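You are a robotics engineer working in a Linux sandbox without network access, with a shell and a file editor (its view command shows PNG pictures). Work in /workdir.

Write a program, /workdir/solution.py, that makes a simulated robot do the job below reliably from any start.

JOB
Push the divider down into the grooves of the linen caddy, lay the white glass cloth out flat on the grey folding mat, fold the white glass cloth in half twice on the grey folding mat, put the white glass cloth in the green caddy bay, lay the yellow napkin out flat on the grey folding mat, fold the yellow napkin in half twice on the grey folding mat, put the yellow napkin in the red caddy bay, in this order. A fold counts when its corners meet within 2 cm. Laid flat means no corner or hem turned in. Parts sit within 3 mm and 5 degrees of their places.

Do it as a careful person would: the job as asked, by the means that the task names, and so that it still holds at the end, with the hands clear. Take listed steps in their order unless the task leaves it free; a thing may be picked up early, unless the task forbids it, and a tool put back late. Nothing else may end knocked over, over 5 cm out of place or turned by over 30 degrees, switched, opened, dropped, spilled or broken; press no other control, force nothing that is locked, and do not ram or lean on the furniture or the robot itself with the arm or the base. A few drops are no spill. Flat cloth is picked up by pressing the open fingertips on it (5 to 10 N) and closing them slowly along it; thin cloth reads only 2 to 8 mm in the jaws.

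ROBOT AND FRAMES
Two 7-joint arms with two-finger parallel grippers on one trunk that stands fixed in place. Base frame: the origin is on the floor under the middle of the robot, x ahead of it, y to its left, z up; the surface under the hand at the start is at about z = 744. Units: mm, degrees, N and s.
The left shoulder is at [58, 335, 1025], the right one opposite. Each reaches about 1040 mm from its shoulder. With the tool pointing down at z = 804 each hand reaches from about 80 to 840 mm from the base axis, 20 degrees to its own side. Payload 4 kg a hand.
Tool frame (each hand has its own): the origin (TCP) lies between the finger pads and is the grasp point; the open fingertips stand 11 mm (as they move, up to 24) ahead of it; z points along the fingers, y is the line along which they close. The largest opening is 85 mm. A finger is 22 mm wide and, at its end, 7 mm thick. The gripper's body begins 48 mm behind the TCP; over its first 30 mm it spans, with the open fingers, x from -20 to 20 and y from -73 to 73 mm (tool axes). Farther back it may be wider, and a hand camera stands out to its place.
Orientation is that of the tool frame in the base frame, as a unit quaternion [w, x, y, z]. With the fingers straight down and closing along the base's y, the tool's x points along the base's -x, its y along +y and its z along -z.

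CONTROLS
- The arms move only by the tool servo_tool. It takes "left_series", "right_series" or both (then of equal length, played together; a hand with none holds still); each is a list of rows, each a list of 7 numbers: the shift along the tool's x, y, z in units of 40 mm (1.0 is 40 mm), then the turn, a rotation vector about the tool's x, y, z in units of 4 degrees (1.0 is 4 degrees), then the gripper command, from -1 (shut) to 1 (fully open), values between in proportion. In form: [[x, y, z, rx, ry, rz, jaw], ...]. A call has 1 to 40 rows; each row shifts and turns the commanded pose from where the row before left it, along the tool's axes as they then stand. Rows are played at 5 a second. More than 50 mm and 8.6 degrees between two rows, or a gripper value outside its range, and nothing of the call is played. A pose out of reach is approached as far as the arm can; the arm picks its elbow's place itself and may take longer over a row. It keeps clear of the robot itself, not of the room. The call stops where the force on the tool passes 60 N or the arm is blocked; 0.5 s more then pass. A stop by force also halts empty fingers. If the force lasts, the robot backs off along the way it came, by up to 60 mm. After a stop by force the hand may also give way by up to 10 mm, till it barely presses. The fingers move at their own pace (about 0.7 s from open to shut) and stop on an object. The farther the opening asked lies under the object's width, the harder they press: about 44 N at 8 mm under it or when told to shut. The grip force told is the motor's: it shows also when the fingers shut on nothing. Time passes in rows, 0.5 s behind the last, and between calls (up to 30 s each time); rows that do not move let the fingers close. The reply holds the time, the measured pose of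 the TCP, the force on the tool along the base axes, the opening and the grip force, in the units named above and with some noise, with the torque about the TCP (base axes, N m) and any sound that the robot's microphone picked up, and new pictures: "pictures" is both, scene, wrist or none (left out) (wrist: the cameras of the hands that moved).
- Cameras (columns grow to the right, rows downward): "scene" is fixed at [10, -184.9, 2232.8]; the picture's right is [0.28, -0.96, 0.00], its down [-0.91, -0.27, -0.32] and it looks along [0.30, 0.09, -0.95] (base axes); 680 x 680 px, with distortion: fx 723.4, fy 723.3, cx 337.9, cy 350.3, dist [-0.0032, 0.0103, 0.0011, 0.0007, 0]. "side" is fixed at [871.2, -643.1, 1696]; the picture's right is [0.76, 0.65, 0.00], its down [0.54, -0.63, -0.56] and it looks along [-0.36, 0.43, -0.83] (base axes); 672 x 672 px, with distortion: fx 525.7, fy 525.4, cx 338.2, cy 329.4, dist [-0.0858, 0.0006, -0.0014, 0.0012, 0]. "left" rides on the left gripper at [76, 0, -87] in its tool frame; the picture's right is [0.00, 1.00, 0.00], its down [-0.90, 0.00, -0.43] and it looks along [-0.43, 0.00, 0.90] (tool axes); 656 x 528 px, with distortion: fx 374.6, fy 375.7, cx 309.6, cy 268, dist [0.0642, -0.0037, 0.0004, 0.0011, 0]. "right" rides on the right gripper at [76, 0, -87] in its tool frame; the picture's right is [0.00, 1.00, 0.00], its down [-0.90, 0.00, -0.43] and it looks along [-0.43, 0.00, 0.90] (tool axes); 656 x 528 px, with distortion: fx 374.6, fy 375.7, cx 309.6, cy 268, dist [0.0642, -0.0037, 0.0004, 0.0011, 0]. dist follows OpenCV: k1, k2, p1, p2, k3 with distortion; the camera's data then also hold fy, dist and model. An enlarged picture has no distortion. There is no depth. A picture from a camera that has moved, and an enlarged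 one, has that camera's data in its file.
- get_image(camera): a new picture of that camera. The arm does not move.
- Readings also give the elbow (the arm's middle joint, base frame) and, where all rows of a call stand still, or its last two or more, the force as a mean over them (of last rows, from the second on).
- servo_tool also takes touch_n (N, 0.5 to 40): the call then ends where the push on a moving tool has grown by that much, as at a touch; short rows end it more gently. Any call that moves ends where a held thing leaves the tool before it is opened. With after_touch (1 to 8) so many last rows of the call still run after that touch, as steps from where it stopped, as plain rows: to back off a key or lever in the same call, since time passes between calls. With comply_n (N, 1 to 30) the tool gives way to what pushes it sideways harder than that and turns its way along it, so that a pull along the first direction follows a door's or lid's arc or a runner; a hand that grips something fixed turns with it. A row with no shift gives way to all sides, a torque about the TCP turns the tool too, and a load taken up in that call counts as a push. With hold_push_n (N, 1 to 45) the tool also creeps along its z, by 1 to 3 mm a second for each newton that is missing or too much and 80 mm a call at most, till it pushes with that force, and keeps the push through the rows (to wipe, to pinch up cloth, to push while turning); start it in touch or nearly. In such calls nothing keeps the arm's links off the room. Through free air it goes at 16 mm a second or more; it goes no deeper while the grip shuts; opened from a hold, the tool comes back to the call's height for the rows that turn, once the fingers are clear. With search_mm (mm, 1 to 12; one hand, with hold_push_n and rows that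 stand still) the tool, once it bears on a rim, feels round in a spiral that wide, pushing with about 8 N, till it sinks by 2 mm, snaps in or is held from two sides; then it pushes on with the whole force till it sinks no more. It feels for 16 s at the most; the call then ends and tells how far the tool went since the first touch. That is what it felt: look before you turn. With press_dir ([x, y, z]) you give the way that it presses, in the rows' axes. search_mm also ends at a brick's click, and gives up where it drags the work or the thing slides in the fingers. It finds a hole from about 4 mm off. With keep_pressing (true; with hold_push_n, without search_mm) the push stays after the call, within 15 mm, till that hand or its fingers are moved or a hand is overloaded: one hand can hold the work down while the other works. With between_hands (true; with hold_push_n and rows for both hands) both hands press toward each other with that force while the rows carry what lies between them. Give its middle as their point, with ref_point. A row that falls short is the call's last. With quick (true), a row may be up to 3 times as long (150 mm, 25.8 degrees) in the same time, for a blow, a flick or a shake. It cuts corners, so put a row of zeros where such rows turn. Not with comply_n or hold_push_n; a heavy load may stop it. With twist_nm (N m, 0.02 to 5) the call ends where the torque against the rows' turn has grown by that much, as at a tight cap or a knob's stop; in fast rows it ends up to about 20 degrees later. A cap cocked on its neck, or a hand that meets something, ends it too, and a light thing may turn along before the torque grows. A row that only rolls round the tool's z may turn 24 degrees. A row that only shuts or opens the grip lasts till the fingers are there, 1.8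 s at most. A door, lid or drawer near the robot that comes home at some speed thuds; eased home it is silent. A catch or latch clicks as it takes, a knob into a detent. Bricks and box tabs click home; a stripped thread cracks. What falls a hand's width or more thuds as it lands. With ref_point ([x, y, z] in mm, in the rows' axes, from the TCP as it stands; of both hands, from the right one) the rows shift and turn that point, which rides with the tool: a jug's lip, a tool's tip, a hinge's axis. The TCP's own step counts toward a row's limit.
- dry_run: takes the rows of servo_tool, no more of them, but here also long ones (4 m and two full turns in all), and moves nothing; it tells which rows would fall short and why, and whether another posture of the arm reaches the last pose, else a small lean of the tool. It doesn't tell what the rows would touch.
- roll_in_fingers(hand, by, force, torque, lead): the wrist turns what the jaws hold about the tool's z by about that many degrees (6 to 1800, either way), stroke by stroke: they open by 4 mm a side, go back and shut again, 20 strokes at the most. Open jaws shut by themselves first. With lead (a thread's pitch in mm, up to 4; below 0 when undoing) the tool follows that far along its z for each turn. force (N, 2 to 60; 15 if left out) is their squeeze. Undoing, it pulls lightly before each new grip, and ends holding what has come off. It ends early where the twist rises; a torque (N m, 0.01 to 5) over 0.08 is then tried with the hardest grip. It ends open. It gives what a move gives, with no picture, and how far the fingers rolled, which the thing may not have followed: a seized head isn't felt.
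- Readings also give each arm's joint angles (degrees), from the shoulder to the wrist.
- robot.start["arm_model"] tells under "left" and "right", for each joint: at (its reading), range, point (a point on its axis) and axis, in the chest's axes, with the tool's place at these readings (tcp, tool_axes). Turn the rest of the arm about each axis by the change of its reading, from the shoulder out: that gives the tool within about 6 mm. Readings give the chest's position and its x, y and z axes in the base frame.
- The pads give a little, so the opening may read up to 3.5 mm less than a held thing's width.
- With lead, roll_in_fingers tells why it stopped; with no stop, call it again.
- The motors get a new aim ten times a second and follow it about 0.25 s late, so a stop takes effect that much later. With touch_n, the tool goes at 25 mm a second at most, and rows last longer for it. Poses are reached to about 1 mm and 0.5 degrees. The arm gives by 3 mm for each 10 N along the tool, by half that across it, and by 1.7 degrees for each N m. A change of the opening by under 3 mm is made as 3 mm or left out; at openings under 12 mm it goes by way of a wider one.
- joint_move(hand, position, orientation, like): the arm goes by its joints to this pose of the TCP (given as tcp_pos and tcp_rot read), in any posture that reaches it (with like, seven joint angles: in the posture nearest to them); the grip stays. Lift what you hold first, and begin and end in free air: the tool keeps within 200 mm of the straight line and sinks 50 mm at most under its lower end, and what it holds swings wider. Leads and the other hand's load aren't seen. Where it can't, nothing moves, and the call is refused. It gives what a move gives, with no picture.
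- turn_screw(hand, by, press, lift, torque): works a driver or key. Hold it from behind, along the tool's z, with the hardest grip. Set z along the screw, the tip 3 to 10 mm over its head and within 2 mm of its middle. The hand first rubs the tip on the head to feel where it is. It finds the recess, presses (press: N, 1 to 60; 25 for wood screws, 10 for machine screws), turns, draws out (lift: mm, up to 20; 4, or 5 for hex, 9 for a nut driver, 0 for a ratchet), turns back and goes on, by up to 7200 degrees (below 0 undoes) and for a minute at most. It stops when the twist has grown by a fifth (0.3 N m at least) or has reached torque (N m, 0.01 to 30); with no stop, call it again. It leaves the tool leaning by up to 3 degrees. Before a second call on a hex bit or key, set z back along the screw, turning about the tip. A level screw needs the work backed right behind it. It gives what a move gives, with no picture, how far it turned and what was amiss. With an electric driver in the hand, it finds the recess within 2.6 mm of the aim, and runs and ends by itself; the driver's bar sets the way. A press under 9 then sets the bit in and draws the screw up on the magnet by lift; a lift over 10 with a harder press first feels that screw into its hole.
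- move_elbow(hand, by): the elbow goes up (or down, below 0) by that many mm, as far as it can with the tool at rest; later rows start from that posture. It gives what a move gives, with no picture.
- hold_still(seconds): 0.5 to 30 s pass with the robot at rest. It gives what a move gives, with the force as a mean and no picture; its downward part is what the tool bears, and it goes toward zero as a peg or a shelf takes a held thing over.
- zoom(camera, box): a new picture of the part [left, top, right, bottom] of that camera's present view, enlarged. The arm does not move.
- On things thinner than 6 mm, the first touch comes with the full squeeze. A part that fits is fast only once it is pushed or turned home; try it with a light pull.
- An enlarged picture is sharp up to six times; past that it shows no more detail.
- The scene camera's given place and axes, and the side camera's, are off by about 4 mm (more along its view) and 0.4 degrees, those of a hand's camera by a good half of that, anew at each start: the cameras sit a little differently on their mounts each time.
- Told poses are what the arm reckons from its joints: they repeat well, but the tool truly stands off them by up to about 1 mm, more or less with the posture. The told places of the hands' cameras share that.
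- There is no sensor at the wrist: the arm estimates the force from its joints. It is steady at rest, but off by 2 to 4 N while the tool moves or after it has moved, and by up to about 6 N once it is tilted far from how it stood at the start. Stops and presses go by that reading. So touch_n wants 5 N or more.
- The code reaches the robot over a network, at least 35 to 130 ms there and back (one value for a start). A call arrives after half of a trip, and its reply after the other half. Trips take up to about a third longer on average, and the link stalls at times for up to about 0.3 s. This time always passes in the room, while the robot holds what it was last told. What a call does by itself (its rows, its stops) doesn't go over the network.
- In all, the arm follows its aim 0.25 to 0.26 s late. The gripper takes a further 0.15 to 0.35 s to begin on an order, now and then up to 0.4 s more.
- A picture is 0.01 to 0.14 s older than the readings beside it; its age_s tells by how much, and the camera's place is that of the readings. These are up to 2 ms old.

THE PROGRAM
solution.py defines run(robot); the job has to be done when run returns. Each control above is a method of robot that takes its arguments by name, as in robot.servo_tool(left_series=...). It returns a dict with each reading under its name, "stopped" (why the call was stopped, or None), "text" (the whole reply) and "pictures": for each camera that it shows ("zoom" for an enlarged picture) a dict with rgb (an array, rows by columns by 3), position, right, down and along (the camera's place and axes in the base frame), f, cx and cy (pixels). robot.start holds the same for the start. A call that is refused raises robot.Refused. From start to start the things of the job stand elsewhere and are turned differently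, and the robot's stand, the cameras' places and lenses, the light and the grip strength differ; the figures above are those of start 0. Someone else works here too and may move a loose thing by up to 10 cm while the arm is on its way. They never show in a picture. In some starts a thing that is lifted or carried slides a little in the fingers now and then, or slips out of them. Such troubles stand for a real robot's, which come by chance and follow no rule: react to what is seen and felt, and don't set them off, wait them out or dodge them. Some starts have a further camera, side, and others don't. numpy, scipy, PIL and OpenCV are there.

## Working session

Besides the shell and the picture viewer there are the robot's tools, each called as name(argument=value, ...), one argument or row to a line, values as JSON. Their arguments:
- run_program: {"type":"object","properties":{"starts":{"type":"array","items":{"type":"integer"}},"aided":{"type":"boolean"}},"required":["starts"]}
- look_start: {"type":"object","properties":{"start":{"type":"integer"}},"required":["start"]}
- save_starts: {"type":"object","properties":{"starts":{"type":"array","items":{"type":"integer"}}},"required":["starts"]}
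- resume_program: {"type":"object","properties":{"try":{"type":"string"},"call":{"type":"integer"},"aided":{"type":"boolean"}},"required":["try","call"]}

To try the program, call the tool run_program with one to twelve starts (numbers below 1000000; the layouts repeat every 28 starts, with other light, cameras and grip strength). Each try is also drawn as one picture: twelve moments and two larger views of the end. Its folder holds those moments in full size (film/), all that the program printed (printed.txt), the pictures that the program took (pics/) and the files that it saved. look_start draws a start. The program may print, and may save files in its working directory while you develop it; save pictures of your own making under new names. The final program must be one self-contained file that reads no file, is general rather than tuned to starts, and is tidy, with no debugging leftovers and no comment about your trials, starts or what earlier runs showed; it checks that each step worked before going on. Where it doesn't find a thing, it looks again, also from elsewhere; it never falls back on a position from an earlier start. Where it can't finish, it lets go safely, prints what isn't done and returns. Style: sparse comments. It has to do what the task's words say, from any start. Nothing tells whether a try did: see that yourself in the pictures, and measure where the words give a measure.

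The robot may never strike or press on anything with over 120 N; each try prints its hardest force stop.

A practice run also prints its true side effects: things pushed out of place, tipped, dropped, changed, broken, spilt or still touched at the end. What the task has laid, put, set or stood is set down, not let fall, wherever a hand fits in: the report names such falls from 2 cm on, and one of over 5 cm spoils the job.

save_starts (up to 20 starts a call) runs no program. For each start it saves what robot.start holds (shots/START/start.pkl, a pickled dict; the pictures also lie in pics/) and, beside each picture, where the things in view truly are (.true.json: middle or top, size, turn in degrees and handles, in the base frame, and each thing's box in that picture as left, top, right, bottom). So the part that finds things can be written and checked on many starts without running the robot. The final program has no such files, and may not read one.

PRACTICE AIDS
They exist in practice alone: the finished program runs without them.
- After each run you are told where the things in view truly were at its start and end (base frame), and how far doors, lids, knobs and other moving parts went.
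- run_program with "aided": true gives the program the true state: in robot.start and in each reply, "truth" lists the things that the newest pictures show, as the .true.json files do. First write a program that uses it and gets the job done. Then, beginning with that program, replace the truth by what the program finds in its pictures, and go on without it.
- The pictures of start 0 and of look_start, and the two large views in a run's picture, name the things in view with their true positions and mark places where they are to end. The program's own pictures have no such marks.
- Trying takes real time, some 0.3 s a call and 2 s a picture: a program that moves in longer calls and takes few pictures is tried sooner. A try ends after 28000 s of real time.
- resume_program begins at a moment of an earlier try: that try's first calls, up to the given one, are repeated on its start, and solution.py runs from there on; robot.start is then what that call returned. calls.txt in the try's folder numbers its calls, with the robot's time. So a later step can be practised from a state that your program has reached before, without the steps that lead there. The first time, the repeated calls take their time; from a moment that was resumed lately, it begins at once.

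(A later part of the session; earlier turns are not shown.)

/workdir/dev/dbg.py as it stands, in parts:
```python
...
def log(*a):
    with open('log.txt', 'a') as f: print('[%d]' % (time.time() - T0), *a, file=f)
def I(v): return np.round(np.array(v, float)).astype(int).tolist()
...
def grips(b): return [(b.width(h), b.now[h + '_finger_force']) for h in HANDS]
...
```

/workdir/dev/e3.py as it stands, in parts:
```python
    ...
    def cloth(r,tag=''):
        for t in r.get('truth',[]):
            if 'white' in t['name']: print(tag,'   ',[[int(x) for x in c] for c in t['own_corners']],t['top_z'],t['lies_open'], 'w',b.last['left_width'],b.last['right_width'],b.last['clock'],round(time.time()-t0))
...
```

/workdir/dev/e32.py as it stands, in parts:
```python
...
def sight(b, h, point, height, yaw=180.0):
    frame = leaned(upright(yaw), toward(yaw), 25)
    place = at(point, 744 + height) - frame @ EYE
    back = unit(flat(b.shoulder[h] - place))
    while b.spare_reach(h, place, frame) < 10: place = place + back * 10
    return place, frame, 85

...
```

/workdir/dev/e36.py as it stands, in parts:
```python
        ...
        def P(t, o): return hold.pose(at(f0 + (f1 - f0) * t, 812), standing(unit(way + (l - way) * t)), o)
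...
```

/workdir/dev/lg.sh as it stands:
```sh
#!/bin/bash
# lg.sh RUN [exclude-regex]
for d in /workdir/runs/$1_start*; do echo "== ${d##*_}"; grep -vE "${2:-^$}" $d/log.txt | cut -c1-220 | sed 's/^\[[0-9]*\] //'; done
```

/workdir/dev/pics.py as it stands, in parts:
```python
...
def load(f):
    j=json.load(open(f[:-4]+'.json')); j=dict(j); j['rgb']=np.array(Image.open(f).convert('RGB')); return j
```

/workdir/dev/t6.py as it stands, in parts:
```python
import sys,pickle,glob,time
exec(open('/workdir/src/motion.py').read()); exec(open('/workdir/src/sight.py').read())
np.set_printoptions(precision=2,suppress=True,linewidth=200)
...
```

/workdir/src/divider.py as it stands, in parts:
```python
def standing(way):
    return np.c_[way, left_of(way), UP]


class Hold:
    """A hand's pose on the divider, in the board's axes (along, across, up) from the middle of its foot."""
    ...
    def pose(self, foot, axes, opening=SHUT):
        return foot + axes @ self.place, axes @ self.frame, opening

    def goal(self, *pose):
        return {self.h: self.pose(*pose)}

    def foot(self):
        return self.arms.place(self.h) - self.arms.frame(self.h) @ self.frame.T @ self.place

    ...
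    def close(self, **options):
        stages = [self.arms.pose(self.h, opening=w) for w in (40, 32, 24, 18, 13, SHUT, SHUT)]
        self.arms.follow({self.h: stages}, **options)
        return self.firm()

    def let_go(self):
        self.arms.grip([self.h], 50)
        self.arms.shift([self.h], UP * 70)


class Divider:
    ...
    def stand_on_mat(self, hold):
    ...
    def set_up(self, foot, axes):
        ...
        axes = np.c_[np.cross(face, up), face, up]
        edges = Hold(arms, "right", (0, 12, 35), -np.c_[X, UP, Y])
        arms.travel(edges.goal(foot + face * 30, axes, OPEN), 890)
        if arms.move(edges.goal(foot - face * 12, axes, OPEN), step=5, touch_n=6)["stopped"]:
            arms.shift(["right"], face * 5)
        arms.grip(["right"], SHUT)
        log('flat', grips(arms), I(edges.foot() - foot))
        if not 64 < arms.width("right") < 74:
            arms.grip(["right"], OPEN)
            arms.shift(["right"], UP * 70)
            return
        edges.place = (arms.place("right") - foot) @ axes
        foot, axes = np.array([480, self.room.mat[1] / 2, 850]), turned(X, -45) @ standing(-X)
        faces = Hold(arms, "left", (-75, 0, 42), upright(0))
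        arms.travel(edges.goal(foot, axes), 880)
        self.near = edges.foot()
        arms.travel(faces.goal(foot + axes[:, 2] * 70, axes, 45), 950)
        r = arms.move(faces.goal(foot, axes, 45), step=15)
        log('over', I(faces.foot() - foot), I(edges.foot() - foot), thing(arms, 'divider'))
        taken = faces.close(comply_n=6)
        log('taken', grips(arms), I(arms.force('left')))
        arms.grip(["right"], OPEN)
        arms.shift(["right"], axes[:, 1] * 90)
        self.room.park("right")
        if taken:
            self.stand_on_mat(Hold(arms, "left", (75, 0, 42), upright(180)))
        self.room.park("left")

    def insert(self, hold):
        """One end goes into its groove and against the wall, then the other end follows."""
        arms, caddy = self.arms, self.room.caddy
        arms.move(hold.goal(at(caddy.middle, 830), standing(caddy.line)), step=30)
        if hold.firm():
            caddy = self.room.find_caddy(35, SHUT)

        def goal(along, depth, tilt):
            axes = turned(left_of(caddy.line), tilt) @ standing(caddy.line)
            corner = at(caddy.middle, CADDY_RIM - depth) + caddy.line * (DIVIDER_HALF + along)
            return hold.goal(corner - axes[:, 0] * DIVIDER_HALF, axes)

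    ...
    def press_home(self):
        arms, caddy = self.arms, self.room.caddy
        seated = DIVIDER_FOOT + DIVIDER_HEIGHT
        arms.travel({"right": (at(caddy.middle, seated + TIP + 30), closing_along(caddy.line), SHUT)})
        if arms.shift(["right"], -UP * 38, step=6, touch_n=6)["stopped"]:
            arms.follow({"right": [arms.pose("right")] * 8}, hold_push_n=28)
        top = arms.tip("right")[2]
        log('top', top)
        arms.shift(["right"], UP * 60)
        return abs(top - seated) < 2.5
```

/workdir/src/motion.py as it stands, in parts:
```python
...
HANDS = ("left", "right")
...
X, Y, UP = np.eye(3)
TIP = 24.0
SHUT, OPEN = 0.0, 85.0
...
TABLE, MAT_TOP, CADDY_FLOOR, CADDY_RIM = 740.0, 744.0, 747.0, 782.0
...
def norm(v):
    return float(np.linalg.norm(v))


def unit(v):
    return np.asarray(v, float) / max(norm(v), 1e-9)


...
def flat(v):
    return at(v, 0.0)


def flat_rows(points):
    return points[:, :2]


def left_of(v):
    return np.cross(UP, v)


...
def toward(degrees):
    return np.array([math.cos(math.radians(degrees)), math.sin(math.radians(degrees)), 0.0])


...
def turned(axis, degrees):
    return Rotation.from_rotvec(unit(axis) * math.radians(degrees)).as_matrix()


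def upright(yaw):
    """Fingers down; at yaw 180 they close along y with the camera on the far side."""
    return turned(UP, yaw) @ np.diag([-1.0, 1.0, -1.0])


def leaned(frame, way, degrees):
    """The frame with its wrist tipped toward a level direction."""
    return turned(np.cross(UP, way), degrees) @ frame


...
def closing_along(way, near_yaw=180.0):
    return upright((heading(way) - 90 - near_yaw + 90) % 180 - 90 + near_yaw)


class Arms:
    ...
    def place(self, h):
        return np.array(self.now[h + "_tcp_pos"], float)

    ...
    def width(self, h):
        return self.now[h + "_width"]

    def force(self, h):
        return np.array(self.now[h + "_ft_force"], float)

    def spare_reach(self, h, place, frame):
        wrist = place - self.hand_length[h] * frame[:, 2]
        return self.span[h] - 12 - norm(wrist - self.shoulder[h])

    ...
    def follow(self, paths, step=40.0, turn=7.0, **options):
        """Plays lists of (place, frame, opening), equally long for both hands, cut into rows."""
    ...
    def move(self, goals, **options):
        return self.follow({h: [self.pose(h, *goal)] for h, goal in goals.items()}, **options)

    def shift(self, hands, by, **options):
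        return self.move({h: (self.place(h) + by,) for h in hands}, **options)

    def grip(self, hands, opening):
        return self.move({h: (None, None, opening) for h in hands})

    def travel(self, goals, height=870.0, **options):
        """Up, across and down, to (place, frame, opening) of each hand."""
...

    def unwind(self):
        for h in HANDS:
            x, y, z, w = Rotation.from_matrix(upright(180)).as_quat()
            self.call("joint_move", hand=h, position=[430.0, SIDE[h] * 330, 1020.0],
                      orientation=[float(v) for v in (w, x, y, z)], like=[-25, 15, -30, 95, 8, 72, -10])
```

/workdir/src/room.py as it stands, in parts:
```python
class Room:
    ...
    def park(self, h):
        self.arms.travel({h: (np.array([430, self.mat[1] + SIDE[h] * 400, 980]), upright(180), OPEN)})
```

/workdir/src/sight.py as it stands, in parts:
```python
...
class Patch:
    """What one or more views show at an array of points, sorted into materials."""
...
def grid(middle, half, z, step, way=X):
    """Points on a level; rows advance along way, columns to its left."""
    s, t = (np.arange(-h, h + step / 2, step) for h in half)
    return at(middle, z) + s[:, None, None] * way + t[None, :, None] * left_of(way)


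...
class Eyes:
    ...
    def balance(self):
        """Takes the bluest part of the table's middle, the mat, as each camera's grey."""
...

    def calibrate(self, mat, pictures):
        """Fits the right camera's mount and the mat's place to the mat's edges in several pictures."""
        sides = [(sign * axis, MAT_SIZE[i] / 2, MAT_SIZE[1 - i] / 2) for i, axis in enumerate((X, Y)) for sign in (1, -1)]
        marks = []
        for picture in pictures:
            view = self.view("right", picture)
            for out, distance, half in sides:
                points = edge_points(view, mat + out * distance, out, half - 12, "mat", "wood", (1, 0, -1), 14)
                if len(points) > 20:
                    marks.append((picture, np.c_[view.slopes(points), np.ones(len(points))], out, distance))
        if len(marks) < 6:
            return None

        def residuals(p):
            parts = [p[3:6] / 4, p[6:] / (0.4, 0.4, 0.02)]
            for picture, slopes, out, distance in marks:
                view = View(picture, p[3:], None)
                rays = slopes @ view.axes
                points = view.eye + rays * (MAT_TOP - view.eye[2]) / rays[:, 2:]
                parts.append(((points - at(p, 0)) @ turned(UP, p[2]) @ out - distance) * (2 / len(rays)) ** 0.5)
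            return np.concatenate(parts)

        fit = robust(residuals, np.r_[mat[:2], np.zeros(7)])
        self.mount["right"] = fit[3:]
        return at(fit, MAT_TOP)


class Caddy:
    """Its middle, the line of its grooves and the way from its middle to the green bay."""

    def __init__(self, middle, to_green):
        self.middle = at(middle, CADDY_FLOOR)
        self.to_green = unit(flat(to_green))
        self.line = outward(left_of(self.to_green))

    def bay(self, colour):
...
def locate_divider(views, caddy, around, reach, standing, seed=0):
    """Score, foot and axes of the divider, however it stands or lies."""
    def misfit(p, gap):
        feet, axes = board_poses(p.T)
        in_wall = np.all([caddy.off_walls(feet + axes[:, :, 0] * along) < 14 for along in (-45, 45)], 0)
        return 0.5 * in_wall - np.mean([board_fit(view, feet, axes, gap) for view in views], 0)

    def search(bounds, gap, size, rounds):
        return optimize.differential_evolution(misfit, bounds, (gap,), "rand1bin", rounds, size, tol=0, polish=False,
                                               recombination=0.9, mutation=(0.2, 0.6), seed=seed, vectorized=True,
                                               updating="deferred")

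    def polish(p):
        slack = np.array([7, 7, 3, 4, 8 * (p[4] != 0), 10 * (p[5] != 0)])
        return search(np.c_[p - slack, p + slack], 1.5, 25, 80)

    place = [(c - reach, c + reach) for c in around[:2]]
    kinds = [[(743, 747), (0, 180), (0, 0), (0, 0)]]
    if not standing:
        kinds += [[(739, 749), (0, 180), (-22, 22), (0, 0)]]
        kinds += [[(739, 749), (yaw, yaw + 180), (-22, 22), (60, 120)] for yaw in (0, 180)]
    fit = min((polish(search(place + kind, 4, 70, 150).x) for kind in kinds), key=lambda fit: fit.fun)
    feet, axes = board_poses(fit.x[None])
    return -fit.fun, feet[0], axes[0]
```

```bash
cd /workdir; dev/lg.sh 042 'step' | sed "s/'name': 'divider', //; s/'size': \[218.0, 8.0, 70.0\], //; s/'foot_top.*\]}/}/; s/\.0//g"
```

```text
== start16
locate 0 0.79 [697, -80, 775] [1, 100, 0] [0, 0, 100] {'centre': [694, -80, 781], 'yaw': -91, 'tilt': 0, }
  close 0.74 [695.5 -79.2 778.7]
locate 1 0.64 [582, -232, 806] [6, 95, -32] [2, 32, 95] {'centre': [581, -235, 809], 'yaw': -93, 'tilt': 17, }
locate 1 0.62 [486, -17, 780] [34, 94, -1] [0, 1, 100] {'centre': [485, -16, 779], 'yaw': -110, 'tilt': 0, }
  close 0.69 [487.2 -16.8 776.2]
pushed [ 0.3  2.  -3.4]
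top 815.6001920113287
END {'centre': [525, -379, 781], 'yaw': -95, 'tilt': 0, } [525, -380, 761] 148
== start17
locate 0 0.76 [808, -118, 778] [5, 100, 0] [0, 0, 100] {'centre': [805, -118, 781], 'yaw': -93, 'tilt': 0, }
  close 0.77 [ 806.8 -118.1  779.1]
locate 1 0.71 [656, -341, 775] [-5, -96, 28] [-100, 5, -2] {'centre': [654, -343, 778], 'yaw': -93, 'tilt': 90, }
flat [(85.2, 0), (69.6, 36)] [1, -4, -12]
over [0, 0, 0] [0, 0, 0] {'centre': [477, -25, 876], 'yaw': -180, 'tilt': 44, }
taken [(8, 35.7), (69.6, 35.3)] [2, -1, 1]
locate 1 0.64 [585, -120, 779] [34, 94, -1] [0, 1, 100] {'centre': [584, -119, 779], 'yaw': -110, 'tilt': 0, }
  close 0.72 [ 586.2 -119.9  776.5]
pushed [ 0.2  2.  -3.7]
top 815.6009605859574
END {'centre': [629, -484, 781], 'yaw': -94, 'tilt': 0, } [628, -485, 761] 159.8
== start23
locate 0 0.77 [717, -55, 778] [9, 100, 0] [0, 0, 100] {'centre': [714, -54, 781], 'yaw': -95, 'tilt': 0, }
  close 0.77 [715.9 -55.  778.9]
locate 1 0.7 [623, -267, 752] [94, 34, 0] [33, -92, 21] {'centre': [622, -268, 748], 'yaw': -160, 'tilt': 90, }
flat [(85.2, 0.3), (0, 15.5)] [-2, 2, 16]
locate 1 0.69 [624, -268, 747] [94, 33, 0] [33, -94, -10] {'centre': [622, -268, 748], 'yaw': -160, 'tilt': 90, }
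flat [(85.2, 0), (0, 17.2)] [4, -7, 40]
locate 1 0.66 [623, -269, 749] [94, 33, -1] [33, -94, -11] {'centre': [622, -268, 748], 'yaw': -160, 'tilt': 90, }
flat [(85.2, 0.1), (0, 17.7)] [4, -6, 38]
locate 1 0.68 [623, -268, 750] [94, 33, -2] [33, -94, -7] {'centre': [622, -268, 748], 'yaw': -160, 'tilt': 90, }
flat [(85.2, 0), (0, 17)] [2, -2, 37]
locate 1 0.69 [623, -268, 748] [94, 33, 0] [33, -94, -8] {'centre': [622, -268, 748], 'yaw': -160, 'tilt': 90, }
flat [(85.2, 0), (0, 15)] [3, -7, 38]
locate 1 0.68 [624, -268, 750] [94, 34, -3] [33, -94, -9] {'centre': [622, -268, 748], 'yaw': -160, 'tilt': 90, }
flat [(85.2, 0.1), (0, 17)] [5, -6, 37]
locate 1 0.66 [623, -268, 750] [94, 33, -2] [33, -94, -9] {'centre': [622, -268, 748], 'yaw': -160, 'tilt': 90, }
flat [(85.2, 0.1), (0, 12.2)] [3, -8, 36]
TROUBLE the divider won't go into its grooves
END {'centre': [622, -268, 748], 'yaw': -160, 'tilt': 90, } [556, -526, 761] 276.9
== start6
locate 0 0.81 [748, -59, 777] [-28, 96, 0] [0, 0, 100] {'centre': [746, -59, 781], 'yaw': -74, 'tilt': 0, }
  close 0.78 [747.3 -59.2 779. ]
locate 1 0.67 [559, -457, 779] [88, 42, 21] [35, -89, 31] {'centre': [559, -457, 774], 'yaw': -155, 'tilt': 86, }
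flat [(85.2, 0), (69.1, 25.6)] [4, -2, -12]
over [0, 0, 0] [0, -1, 0] {'centre': [482, -21, 871], 'yaw': -1, 'tilt': 60, }
taken [(16.3, 18.4), (69.6, 26.6)] [0, 1, 1]
locate 1 0.61 [483, 23, 747] [-100, -4, 1] [-4, 100, -1] {'centre': [482, 24, 748], 'yaw': 1, 'tilt': 90, }
flat [(85.2, 0.1), (70.1, 25.5)] [0, 0, 2]
over [-1, 0, -1] [0, 0, 0] {'centre': [479, -25, 875], 'yaw': 0, 'tilt': 45, }
taken [(7.9, 25.5), (70.1, 26.1)] [1, -2, 2]
locate 1 0.7 [485, -118, 778] [34, 94, -1] [0, 1, 100] {'centre': [485, -117, 779], 'yaw': 70, 'tilt': 0, }
  close 0.76 [ 486.4 -118.2  775.7]
pushed [ 3.7  0.4 -4.4]
top 815.7009601872365
END {'centre': [523, -533, 781], 'yaw': 7, 'tilt': 0, } [522, -533, 761] 213.6
== start7
locate 0 0.77 [755, -75, 777] [-13, 99, 0] [0, 0, 100] {'centre': [755, -75, 781], 'yaw': -82, 'tilt': 0, }
  close 0.75 [754.5 -74.9 778.7]
locate 1 0.78 [597, -417, 800] [1, 98, 20] [0, -20, 98] {'centre': [597, -419, 802], 'yaw': -90, 'tilt': 11, }
locate 1 0.66 [534, -67, 779] [35, 94, 0] [0, 0, 100] {'centre': [535, -66, 779], 'yaw': -110, 'tilt': 0, }
  close 0.74 [534.3 -66.8 777.1]
pushed [ 0.5  2.2 -3.5]
top 815.9004800672094
END {'centre': [581, -440, 781], 'yaw': -95, 'tilt': 0, } [581, -441, 761] 145.9
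== start8
locate 0 0.75 [663, -153, 778] [-18, 98, 0] [0, 0, 100] {'centre': [662, -155, 781], 'yaw': -79, 'tilt': 0, }
  close 0.78 [ 663.  -153.3  778.7]
locate 1 0.61 [487, -579, 785] [3, 100, 0] [0, 0, 100] {'centre': [492, -581, 800], 'yaw': -88, 'tilt': 13, }
  close 0.6 [ 491.9 -571.3  776.3]
pushed [  0.2   3.2 -25.8]
top 815.800095944544
END {'centre': [476, -580, 781], 'yaw': -93, 'tilt': 0, } [475, -579, 761] 112.4
```

```bash
cd /workdir
python3 - <<'E'
s=open('src/sight.py').read()
s=s.replace("slack = np.array([7, 7, 3, 4, 8 * (p[4] != 0), 10 * (p[5] != 0)])","slack = np.array([7, 7, 3, 4, 8, 10]) * (1, 1, p[4] != 0, 1, p[4] != 0, p[5] != 0)")
s=s.replace("kinds = [[(743, 747), (0, 180), (0, 0), (0, 0)]]","kinds = [[(745, 745), (0, 180), (0, 0), (0, 0)]]")
s=s.replace('''class Caddy:''','''class Outline:
    """The largest piece of one cloth's colour, as points on a level."""

    def __init__(self, patch, kind, among=True):
        blob = patch.blob(kind, among)
        self.points = patch.points[blob]
        self.area = len(self.points) * norm(patch.points[1, 0] - patch.points[0, 0]) ** 2
        self.whole = blob.any() and ndimage.binary_erosion(patch.seen, iterations=2)[blob].mean() > 0.999

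    def middle(self):
        return self.points.mean(0)

    def axis(self, near):
        """The direction of the sides that run most nearly along near."""
        angle = cv2.minAreaRect(self.points[:, :2].astype(np.float32))[2]
        return max((toward(angle + 90 * k) for k in range(4)), key=lambda way: way @ near)

    def corners(self, way):
        """Near left, near right, far right and far left, looking along way."""
        diagonals = [s * way + t * left_of(way) for s, t in ((-1, 1), (-1, -1), (1, -1), (1, 1))]
        return np.array([self.points[np.argsort(self.points @ d)[-3:]].mean(0) + d for d in diagonals])

    def edge(self, point, way, half):
        """Where a band through the point leaves the cloth."""
        offsets = self.points - point
        return point + way * np.percentile(offsets[abs(offsets @ left_of(way)) < half] @ way, 99.7)


class Caddy:''')
s=s.replace('''    def calibrate(self''','''    def table_edge(self, views, mat):
        patch = Patch(views[::-1], grid(mat - X * 240 - Y * 60, (64, 120), TABLE, 2))
        wood = (patch.mask["wood"] & (patch.logs[..., 1] > -0.3)).sum(1) > patch.seen.sum(1) / 2
        return patch.points[len(wood) - 3 - np.argmin(wood[-4::-1]), 0, 0]

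    def calibrate(self''')
open('src/sight.py','w').write(s)
s=open('src/motion.py').read()
s=s.replace('''    def unwind(self):''','''    def press(self, hands, push, rows=4):
        return self.follow({h: [self.pose(h)] * rows for h in hands}, hold_push_n=push)

    def drag(self, points, by, push=8.0, step=4.0):
        """Presses the shut fingertips on points and draws them along."""
        frames = {h: self.reaching(h, p, closing_along(by)) for h, p in points.items()}
        self.travel({h: (p + UP * 30 - TIP * frames[h][:, 2], frames[h], SHUT) for h, p in points.items()}, 830)
        self.shift(points, -UP * 26)
        self.press(points, push)
        self.move({h: (self.place(h) + by,) for h in points}, step=step, hold_push_n=push)
        self.shift(points, UP * 35)

    def reaching(self, h, tip, frame):
        """The frame, leaned toward the shoulder as far as it takes to reach the point."""
        for lean in range(0, 40, 2):
            leaning = leaned(frame, unit(flat(self.shoulder[h] - tip)), lean)
            if self.spare_reach(h, tip - TIP * leaning[:, 2], leaning) > 3:
                break
        return leaning

    def unwind(self):''')
s=s.replace('''def flat_rows(points):
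    return points[:, :2]


''','')
open('src/motion.py','w').write(s)
s=open('src/divider.py').read()
s=s.replace('''            arms.grip(["right"], OPEN)
            arms.shift(["right"], UP * 70)
            return
''','''            arms.grip(["right"], OPEN)
            arms.shift(["right"], UP * 70)
            clear = unit(flat(self.room.mat - foot)) * 70
            arms.drag({"right": foot + up * 35 + face * 6}, clear, 6, 8)
            self.near = foot + clear
            return
''')
old=s[s.index("        log('over', I(faces"):s.index("    def insert")]
s=s.replace(old,'''        faces.close(comply_n=6)
        log('taken', grips(arms), I(arms.force('left')))
        if arms.width("left") > 4:
            arms.grip(["right"], OPEN)
            arms.shift(["right"], axes[:, 1] * 90)
            self.room.park("right")
            self.stand_on_mat(Hold(arms, "left", (75, 0, 42), upright(180)))
            self.room.park("left")
        else:
            faces.let_go()
            self.room.park("left")
            lying = turned(X, -90) @ standing(-X)
            arms.travel(edges.goal(self.room.mat + UP * 30, lying))
            arms.move(edges.goal(self.room.mat - UP * 10, lying), step=5, touch_n=6)
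            arms.move({"right": (arms.place("right") + UP * 2, None, OPEN)})
            self.near = edges.foot()

''').replace("r = arms.move(faces.goal(foot, axes, 45), step=15)","arms.move(faces.goal(foot, axes, 45), step=15)")
s=s.replace('''arms.follow({"right": [arms.pose("right")] * 8}, hold_push_n=28)''','''arms.press(["right"], 28, 8)''')
open('src/divider.py','w').write(s)
E
cat > dev/t7.py <<'E'
import sys,pickle,glob,time
exec(open('/workdir/src/motion.py').read()); exec(open('/workdir/src/sight.py').read())
np.set_printoptions(precision=0,suppress=True,linewidth=200)
def find(T,n): return [v for k,v in T.items() if n in k][0]
class A: now={'pictures':{}}
ims=[]
for f in sorted(glob.glob('/workdir/runs/038_*/data.pkl')):
    out,T=pickle.load(open(f,'rb')); P={(t,c):p for t,c,p in out}; t0=time.time()
    e=Eyes(A); A.now['pictures']={h:P['survey',h] for h in HANDS}
    views=e.balance(); m=np.array(find(T,'mat')['top']); edge=e.table_edge(views,m)
    patch=Patch(views,grid(m+X*130+Y*400,(360,400),742,1.5))
    o=Outline(patch,'white',patch.points[...,0]>edge); C=o.corners(o.axis(X))
    print(f[-12:-9],edge-m[0],round(o.area/360/280,3),o.whole,(C-find(T,'white')['own_corners'])[:,:2].ravel(), np.array(find(T,'white')['own_corners'])[:,2])
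    im=np.clip(patch.rgb*70,0,255).astype(np.uint8); im[~patch.seen]=0
    for k,c in(('white',(255,0,255)),('yellow',(0,0,255))):
        M=patch.mask[k]; im[M&~ndimage.binary_erosion(M)]=c
    ims.append(im[::-1,::-1])
cv2.imwrite('/workdir/pics/m.png',np.vstack([np.hstack(ims[:3]),np.hstack(ims[3:])])[...,::-1])
E
python3 dev/t7.py
```

```text
336 -198.0 0.887 False [ 2. -4. 18. 36.  0.  0. -4. -4.] [741. 738. 745. 741.]
337 -204.0 0.752 False [ 11.  -1. 158.  -7.   3.  -1.  -1.   0.] [740. 741. 748. 741.]
339 -200.0 0.945 False [ 5. -5.  1. 51.  2. -1.  2. -6.] [741. 747. 746. 741.]
342 -202.0 0.825 False [-1. -4. -0. 90. -3. -0. -6. -5.] [741. 745. 746. 742.]
344 -204.0 0.658 False [ 34.  18. -46. 171.   0.   4.   3.   4.] [706. 745. 742. 741.]
354 -202.0 0.891 False [ 44. -19.  28. -10.   3.   1.  -2.   2.] [741. 716. 746. 741.]
```

View /workdir/pics/m.png

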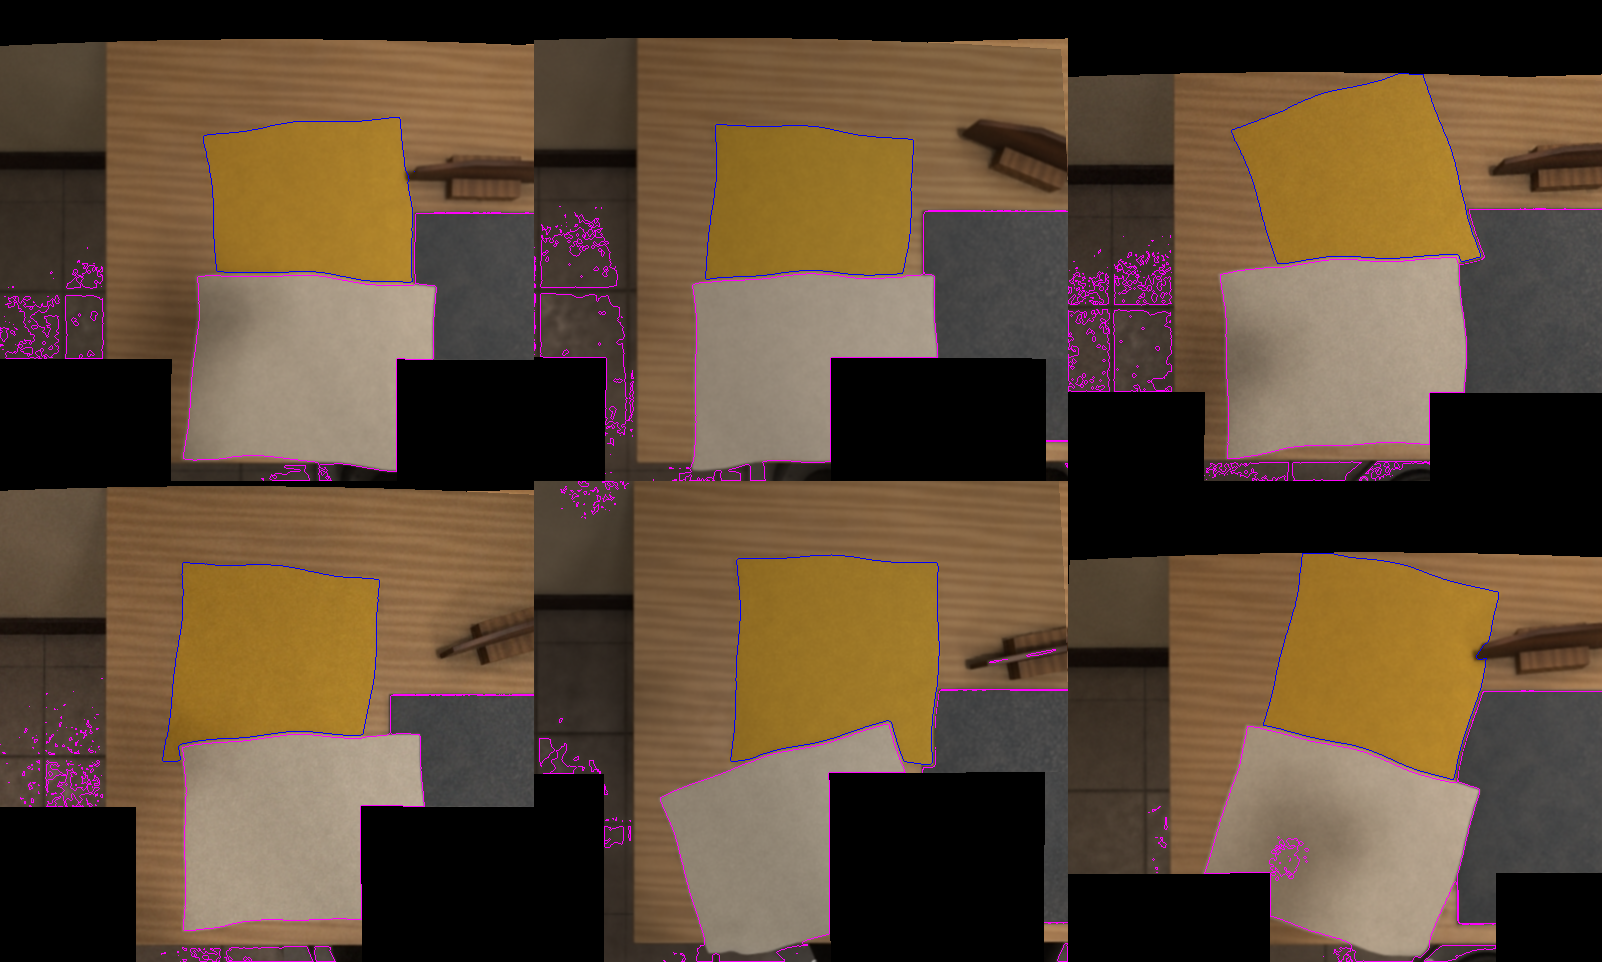

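```bash
cd /workdir; ls; ls dev src; wc -l src/*; cat src/motion.py
```

```text
__pycache__
dev
pics
runs
shots
solution.py
src
start0
dev:
b17.py
b21.py
b26.py
b27.py
b29.py
b31.py
base0.py
c1.py
dbg.py
e1.py
e10.py
e11.py
e12.py
e13.py
e14.py
e15.py
e16.py
e17.py
e18.py
e19.py
e2.py
e20.py
e21.py
e22.py
e23.py
e24.py
e25.py
e26.py
e27.py
e28.py
e29.py
e3.py
e30.py
e31.py
e32.py
e33.py
e34.py
e35.py
e36.py
e4.py
e5.py
e6.py
e7.py
e8.py
e9.py
k1.py
lg.sh
mont.py
motion.py
pics.py
pm.py
queue.txt
reach.py
shape.py
t1.py
t2.py
t3.py
t4.py
t5.py
t6.py
t7.py
truth.py
view.py

src:
divider.py
motion.py
room.py
sight.py
  193 src/divider.py
  219 src/motion.py
   39 src/room.py
  317 src/sight.py
  768 total
import itertools
import math

import cv2
import numpy as np
from scipy import ndimage, optimize
from scipy.spatial.transform import Rotation

HANDS = ("left", "right")
SIDE = {"left": 1.0, "right": -1.0}
X, Y, UP = np.eye(3)
TIP = 24.0
SHUT, OPEN = 0.0, 85.0
CAMERA = np.array([76.0, 0.0, -87.0])

TABLE, MAT_TOP, CADDY_FLOOR, CADDY_RIM = 740.0, 744.0, 747.0, 782.0
MAT_SIZE, CADDY_HALF = np.array([350, 430]), np.array([203, 118])
BAY_OFFSET, FLOOR_GAP, FLOOR_HALF = 100.0, 13.1, 101.1
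DIVIDER_FOOT, DIVIDER_HALF, DIVIDER_HEIGHT = 746.0, 108.5, 70.0
DIVIDER_OUTLINE = np.array([[-108.5, 0, 0], [108.5, 0, 0], [108.5, 0, 42], [41, 0, 70], [-41, 0, 70], [-108.5, 0, 42]])
RIM_SAMPLES = np.array([12, 5, 6, 6, 6, 5])


class Trouble(Exception):
    pass


def norm(v):
    return float(np.linalg.norm(v))


def unit(v):
    return np.asarray(v, float) / max(norm(v), 1e-9)


def at(p, z):
    return np.array([p[0], p[1], z], float)


def flat(v):
    return at(v, 0.0)


def left_of(v):
    return np.cross(UP, v)


def heading(v):
    return math.degrees(math.atan2(v[1], v[0]))


def toward(degrees):
    return np.array([math.cos(math.radians(degrees)), math.sin(math.radians(degrees)), 0.0])


def outward(v):
    """The sense of a line that points ahead or to the left."""
    return v if v @ toward(50) > 0 else -v


def turned(axis, degrees):
    return Rotation.from_rotvec(unit(axis) * math.radians(degrees)).as_matrix()


def upright(yaw):
    """Fingers down; at yaw 180 they close along y with the camera on the far side."""
    return turned(UP, yaw) @ np.diag([-1.0, 1.0, -1.0])


def leaned(frame, way, degrees):
    """The frame with its wrist tipped toward a level direction."""
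    return turned(np.cross(UP, way), degrees) @ frame


def split(frame, h):
    """Lean (a rotation vector) and yaw, in the span that this arm's last joint covers."""
    back = -frame[:, 2]
    lean = unit(np.cross(UP, back)) * math.acos(np.clip(back[2], -1, 1))
    level = Rotation.from_rotvec(-lean).as_matrix() @ frame
    seam = SIDE[h] * 40
    return lean, (heading(-level[:, 0]) - seam) % 360 + seam


def blend(a, b, t, h):
    (lean_a, yaw_a), (lean_b, yaw_b) = split(a, h), split(b, h)
    lean = Rotation.from_rotvec(lean_a + (lean_b - lean_a) * t).as_matrix()
    return lean @ upright(yaw_a + (yaw_b - yaw_a) * t)


def angle_between(a, b):
    return math.degrees(Rotation.from_matrix(a.T @ b).magnitude())


def closing_along(way, near_yaw=180.0):
    return upright((heading(way) - 90 - near_yaw + 90) % 180 - 90 + near_yaw)


class Arms:
    def __init__(self, robot):
        self.robot = robot
        self.now = dict(robot.start)
        self.opening = {h: 85.0 for h in HANDS}
        chest = np.array(robot.start["chest position"], float)
        self.shoulder, self.span, self.hand_length = {}, {}, {}
        for h in HANDS:
            model = robot.start["arm_model"][h]
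            points = np.array(model["point"], float)
            self.shoulder[h] = chest + points[1]
            self.span[h] = norm(points[3] - points[1]) + norm(points[5] - points[3])
            self.hand_length[h] = norm(model["tcp"] - points[5])

    def call(self, control, **arguments):
        reply = getattr(self.robot, control)(**arguments)
        self.now.update(reply)
        return reply

    def place(self, h):
        return np.array(self.now[h + "_tcp_pos"], float)

    def frame(self, h):
        w, x, y, z = self.now[h + "_tcp_rot"]
        return Rotation.from_quat([x, y, z, w]).as_matrix()

    def tip(self, h):
        return self.place(h) + TIP * self.frame(h)[:, 2]

    def width(self, h):
        return self.now[h + "_width"]

    def force(self, h):
        return np.array(self.now[h + "_ft_force"], float)

    def spare_reach(self, h, place, frame):
        wrist = place - self.hand_length[h] * frame[:, 2]
        return self.span[h] - 12 - norm(wrist - self.shoulder[h])

    def rows(self, h, poses):
        p, f = self.place(h), self.frame(h)
        rows = []
        for q, g, opening in poses:
            turn = Rotation.from_matrix(f.T @ g).as_rotvec(degrees=True)
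            rows.append([*map(float, f.T @ (q - p) / 40), *map(float, turn / 4), opening / 42.5 - 1])
            p, f = q, g
        return rows

    def follow(self, paths, step=40.0, turn=7.0, **options):
        """Plays lists of (place, frame, opening), equally long for both hands, cut into rows."""
        last = {h: (self.place(h), self.frame(h)) for h in paths}
        poses = {h: [] for h in paths}
        for i in range(len(next(iter(paths.values())))):
            count = 1
            for h, path in paths.items():
                (p, f), (q, g, _) = last[h], path[i]
                swing = sum(angle_between(blend(f, g, t, h), blend(f, g, t + 0.5, h)) for t in (0, 0.5))
                count = max(count, math.ceil(norm(q - p) / step), math.ceil(swing / turn))
            for h, path in paths.items():
                (p, f), (q, g, opening) = last[h], path[i]
                poses[h] += [(p + (q - p) * k / count, blend(f, g, k / count, h), opening)
                             for k in range(1, count + 1)]
                last[h] = q, g
        total = len(next(iter(poses.values())))
        for i in range(0, total, 40):
            series = {h + "_series": self.rows(h, poses[h][i:i + 40]) for h in poses}
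            reply = self.call("servo_tool", **series, **options)
            for h in poses:
                self.opening[h] = poses[h][i:i + 40][-1][2]
            if reply["stopped"]:
                break
        return reply

    def pose(self, h, place=None, frame=None, opening=None):
        return (self.place(h) if place is None else np.asarray(place, float),
                self.frame(h) if frame is None else frame,
                self.opening[h] if opening is None else float(opening))

    def move(self, goals, **options):
        return self.follow({h: [self.pose(h, *goal)] for h, goal in goals.items()}, **options)

    def shift(self, hands, by, **options):
        return self.move({h: (self.place(h) + by,) for h in hands}, **options)

    def grip(self, hands, opening):
        return self.move({h: (None, None, opening) for h in hands})

    def travel(self, goals, height=870.0, **options):
        """Up, across and down, to (place, frame, opening) of each hand."""
        paths = {}
        for h, goal in goals.items():
            q, g, opening = self.pose(h, *goal)
            p = self.place(h)
            paths[h] = [self.pose(h, at(p, max(p[2], height))),
                        (at(q, max(q[2], height)), g, opening), (q, g, opening)]
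        return self.follow(paths, **options)

    def press(self, hands, push, rows=4):
        return self.follow({h: [self.pose(h)] * rows for h in hands}, hold_push_n=push)

    def drag(self, points, by, push=8.0, step=4.0):
        """Presses the shut fingertips on points and draws them along."""
        frames = {h: self.reaching(h, p, closing_along(by)) for h, p in points.items()}
        self.travel({h: (p + UP * 30 - TIP * frames[h][:, 2], frames[h], SHUT) for h, p in points.items()}, 830)
        self.shift(points, -UP * 26)
        self.press(points, push)
        self.move({h: (self.place(h) + by,) for h in points}, step=step, hold_push_n=push)
        self.shift(points, UP * 35)

    def reaching(self, h, tip, frame):
        """The frame, leaned toward the shoulder as far as it takes to reach the point."""
        for lean in range(0, 40, 2):
            leaning = leaned(frame, unit(flat(self.shoulder[h] - tip)), lean)
            if self.spare_reach(h, tip - TIP * leaning[:, 2], leaning) > 3:
                break
        return leaning

    def unwind(self):
        for h in HANDS:
            x, y, z, w = Rotation.from_matrix(upright(180)).as_quat()
            self.call("joint_move", hand=h, position=[430.0, SIDE[h] * 330, 1020.0],
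                      orientation=[float(v) for v in (w, x, y, z)], like=[-25, 15, -30, 95, 8, 72, -10])
```

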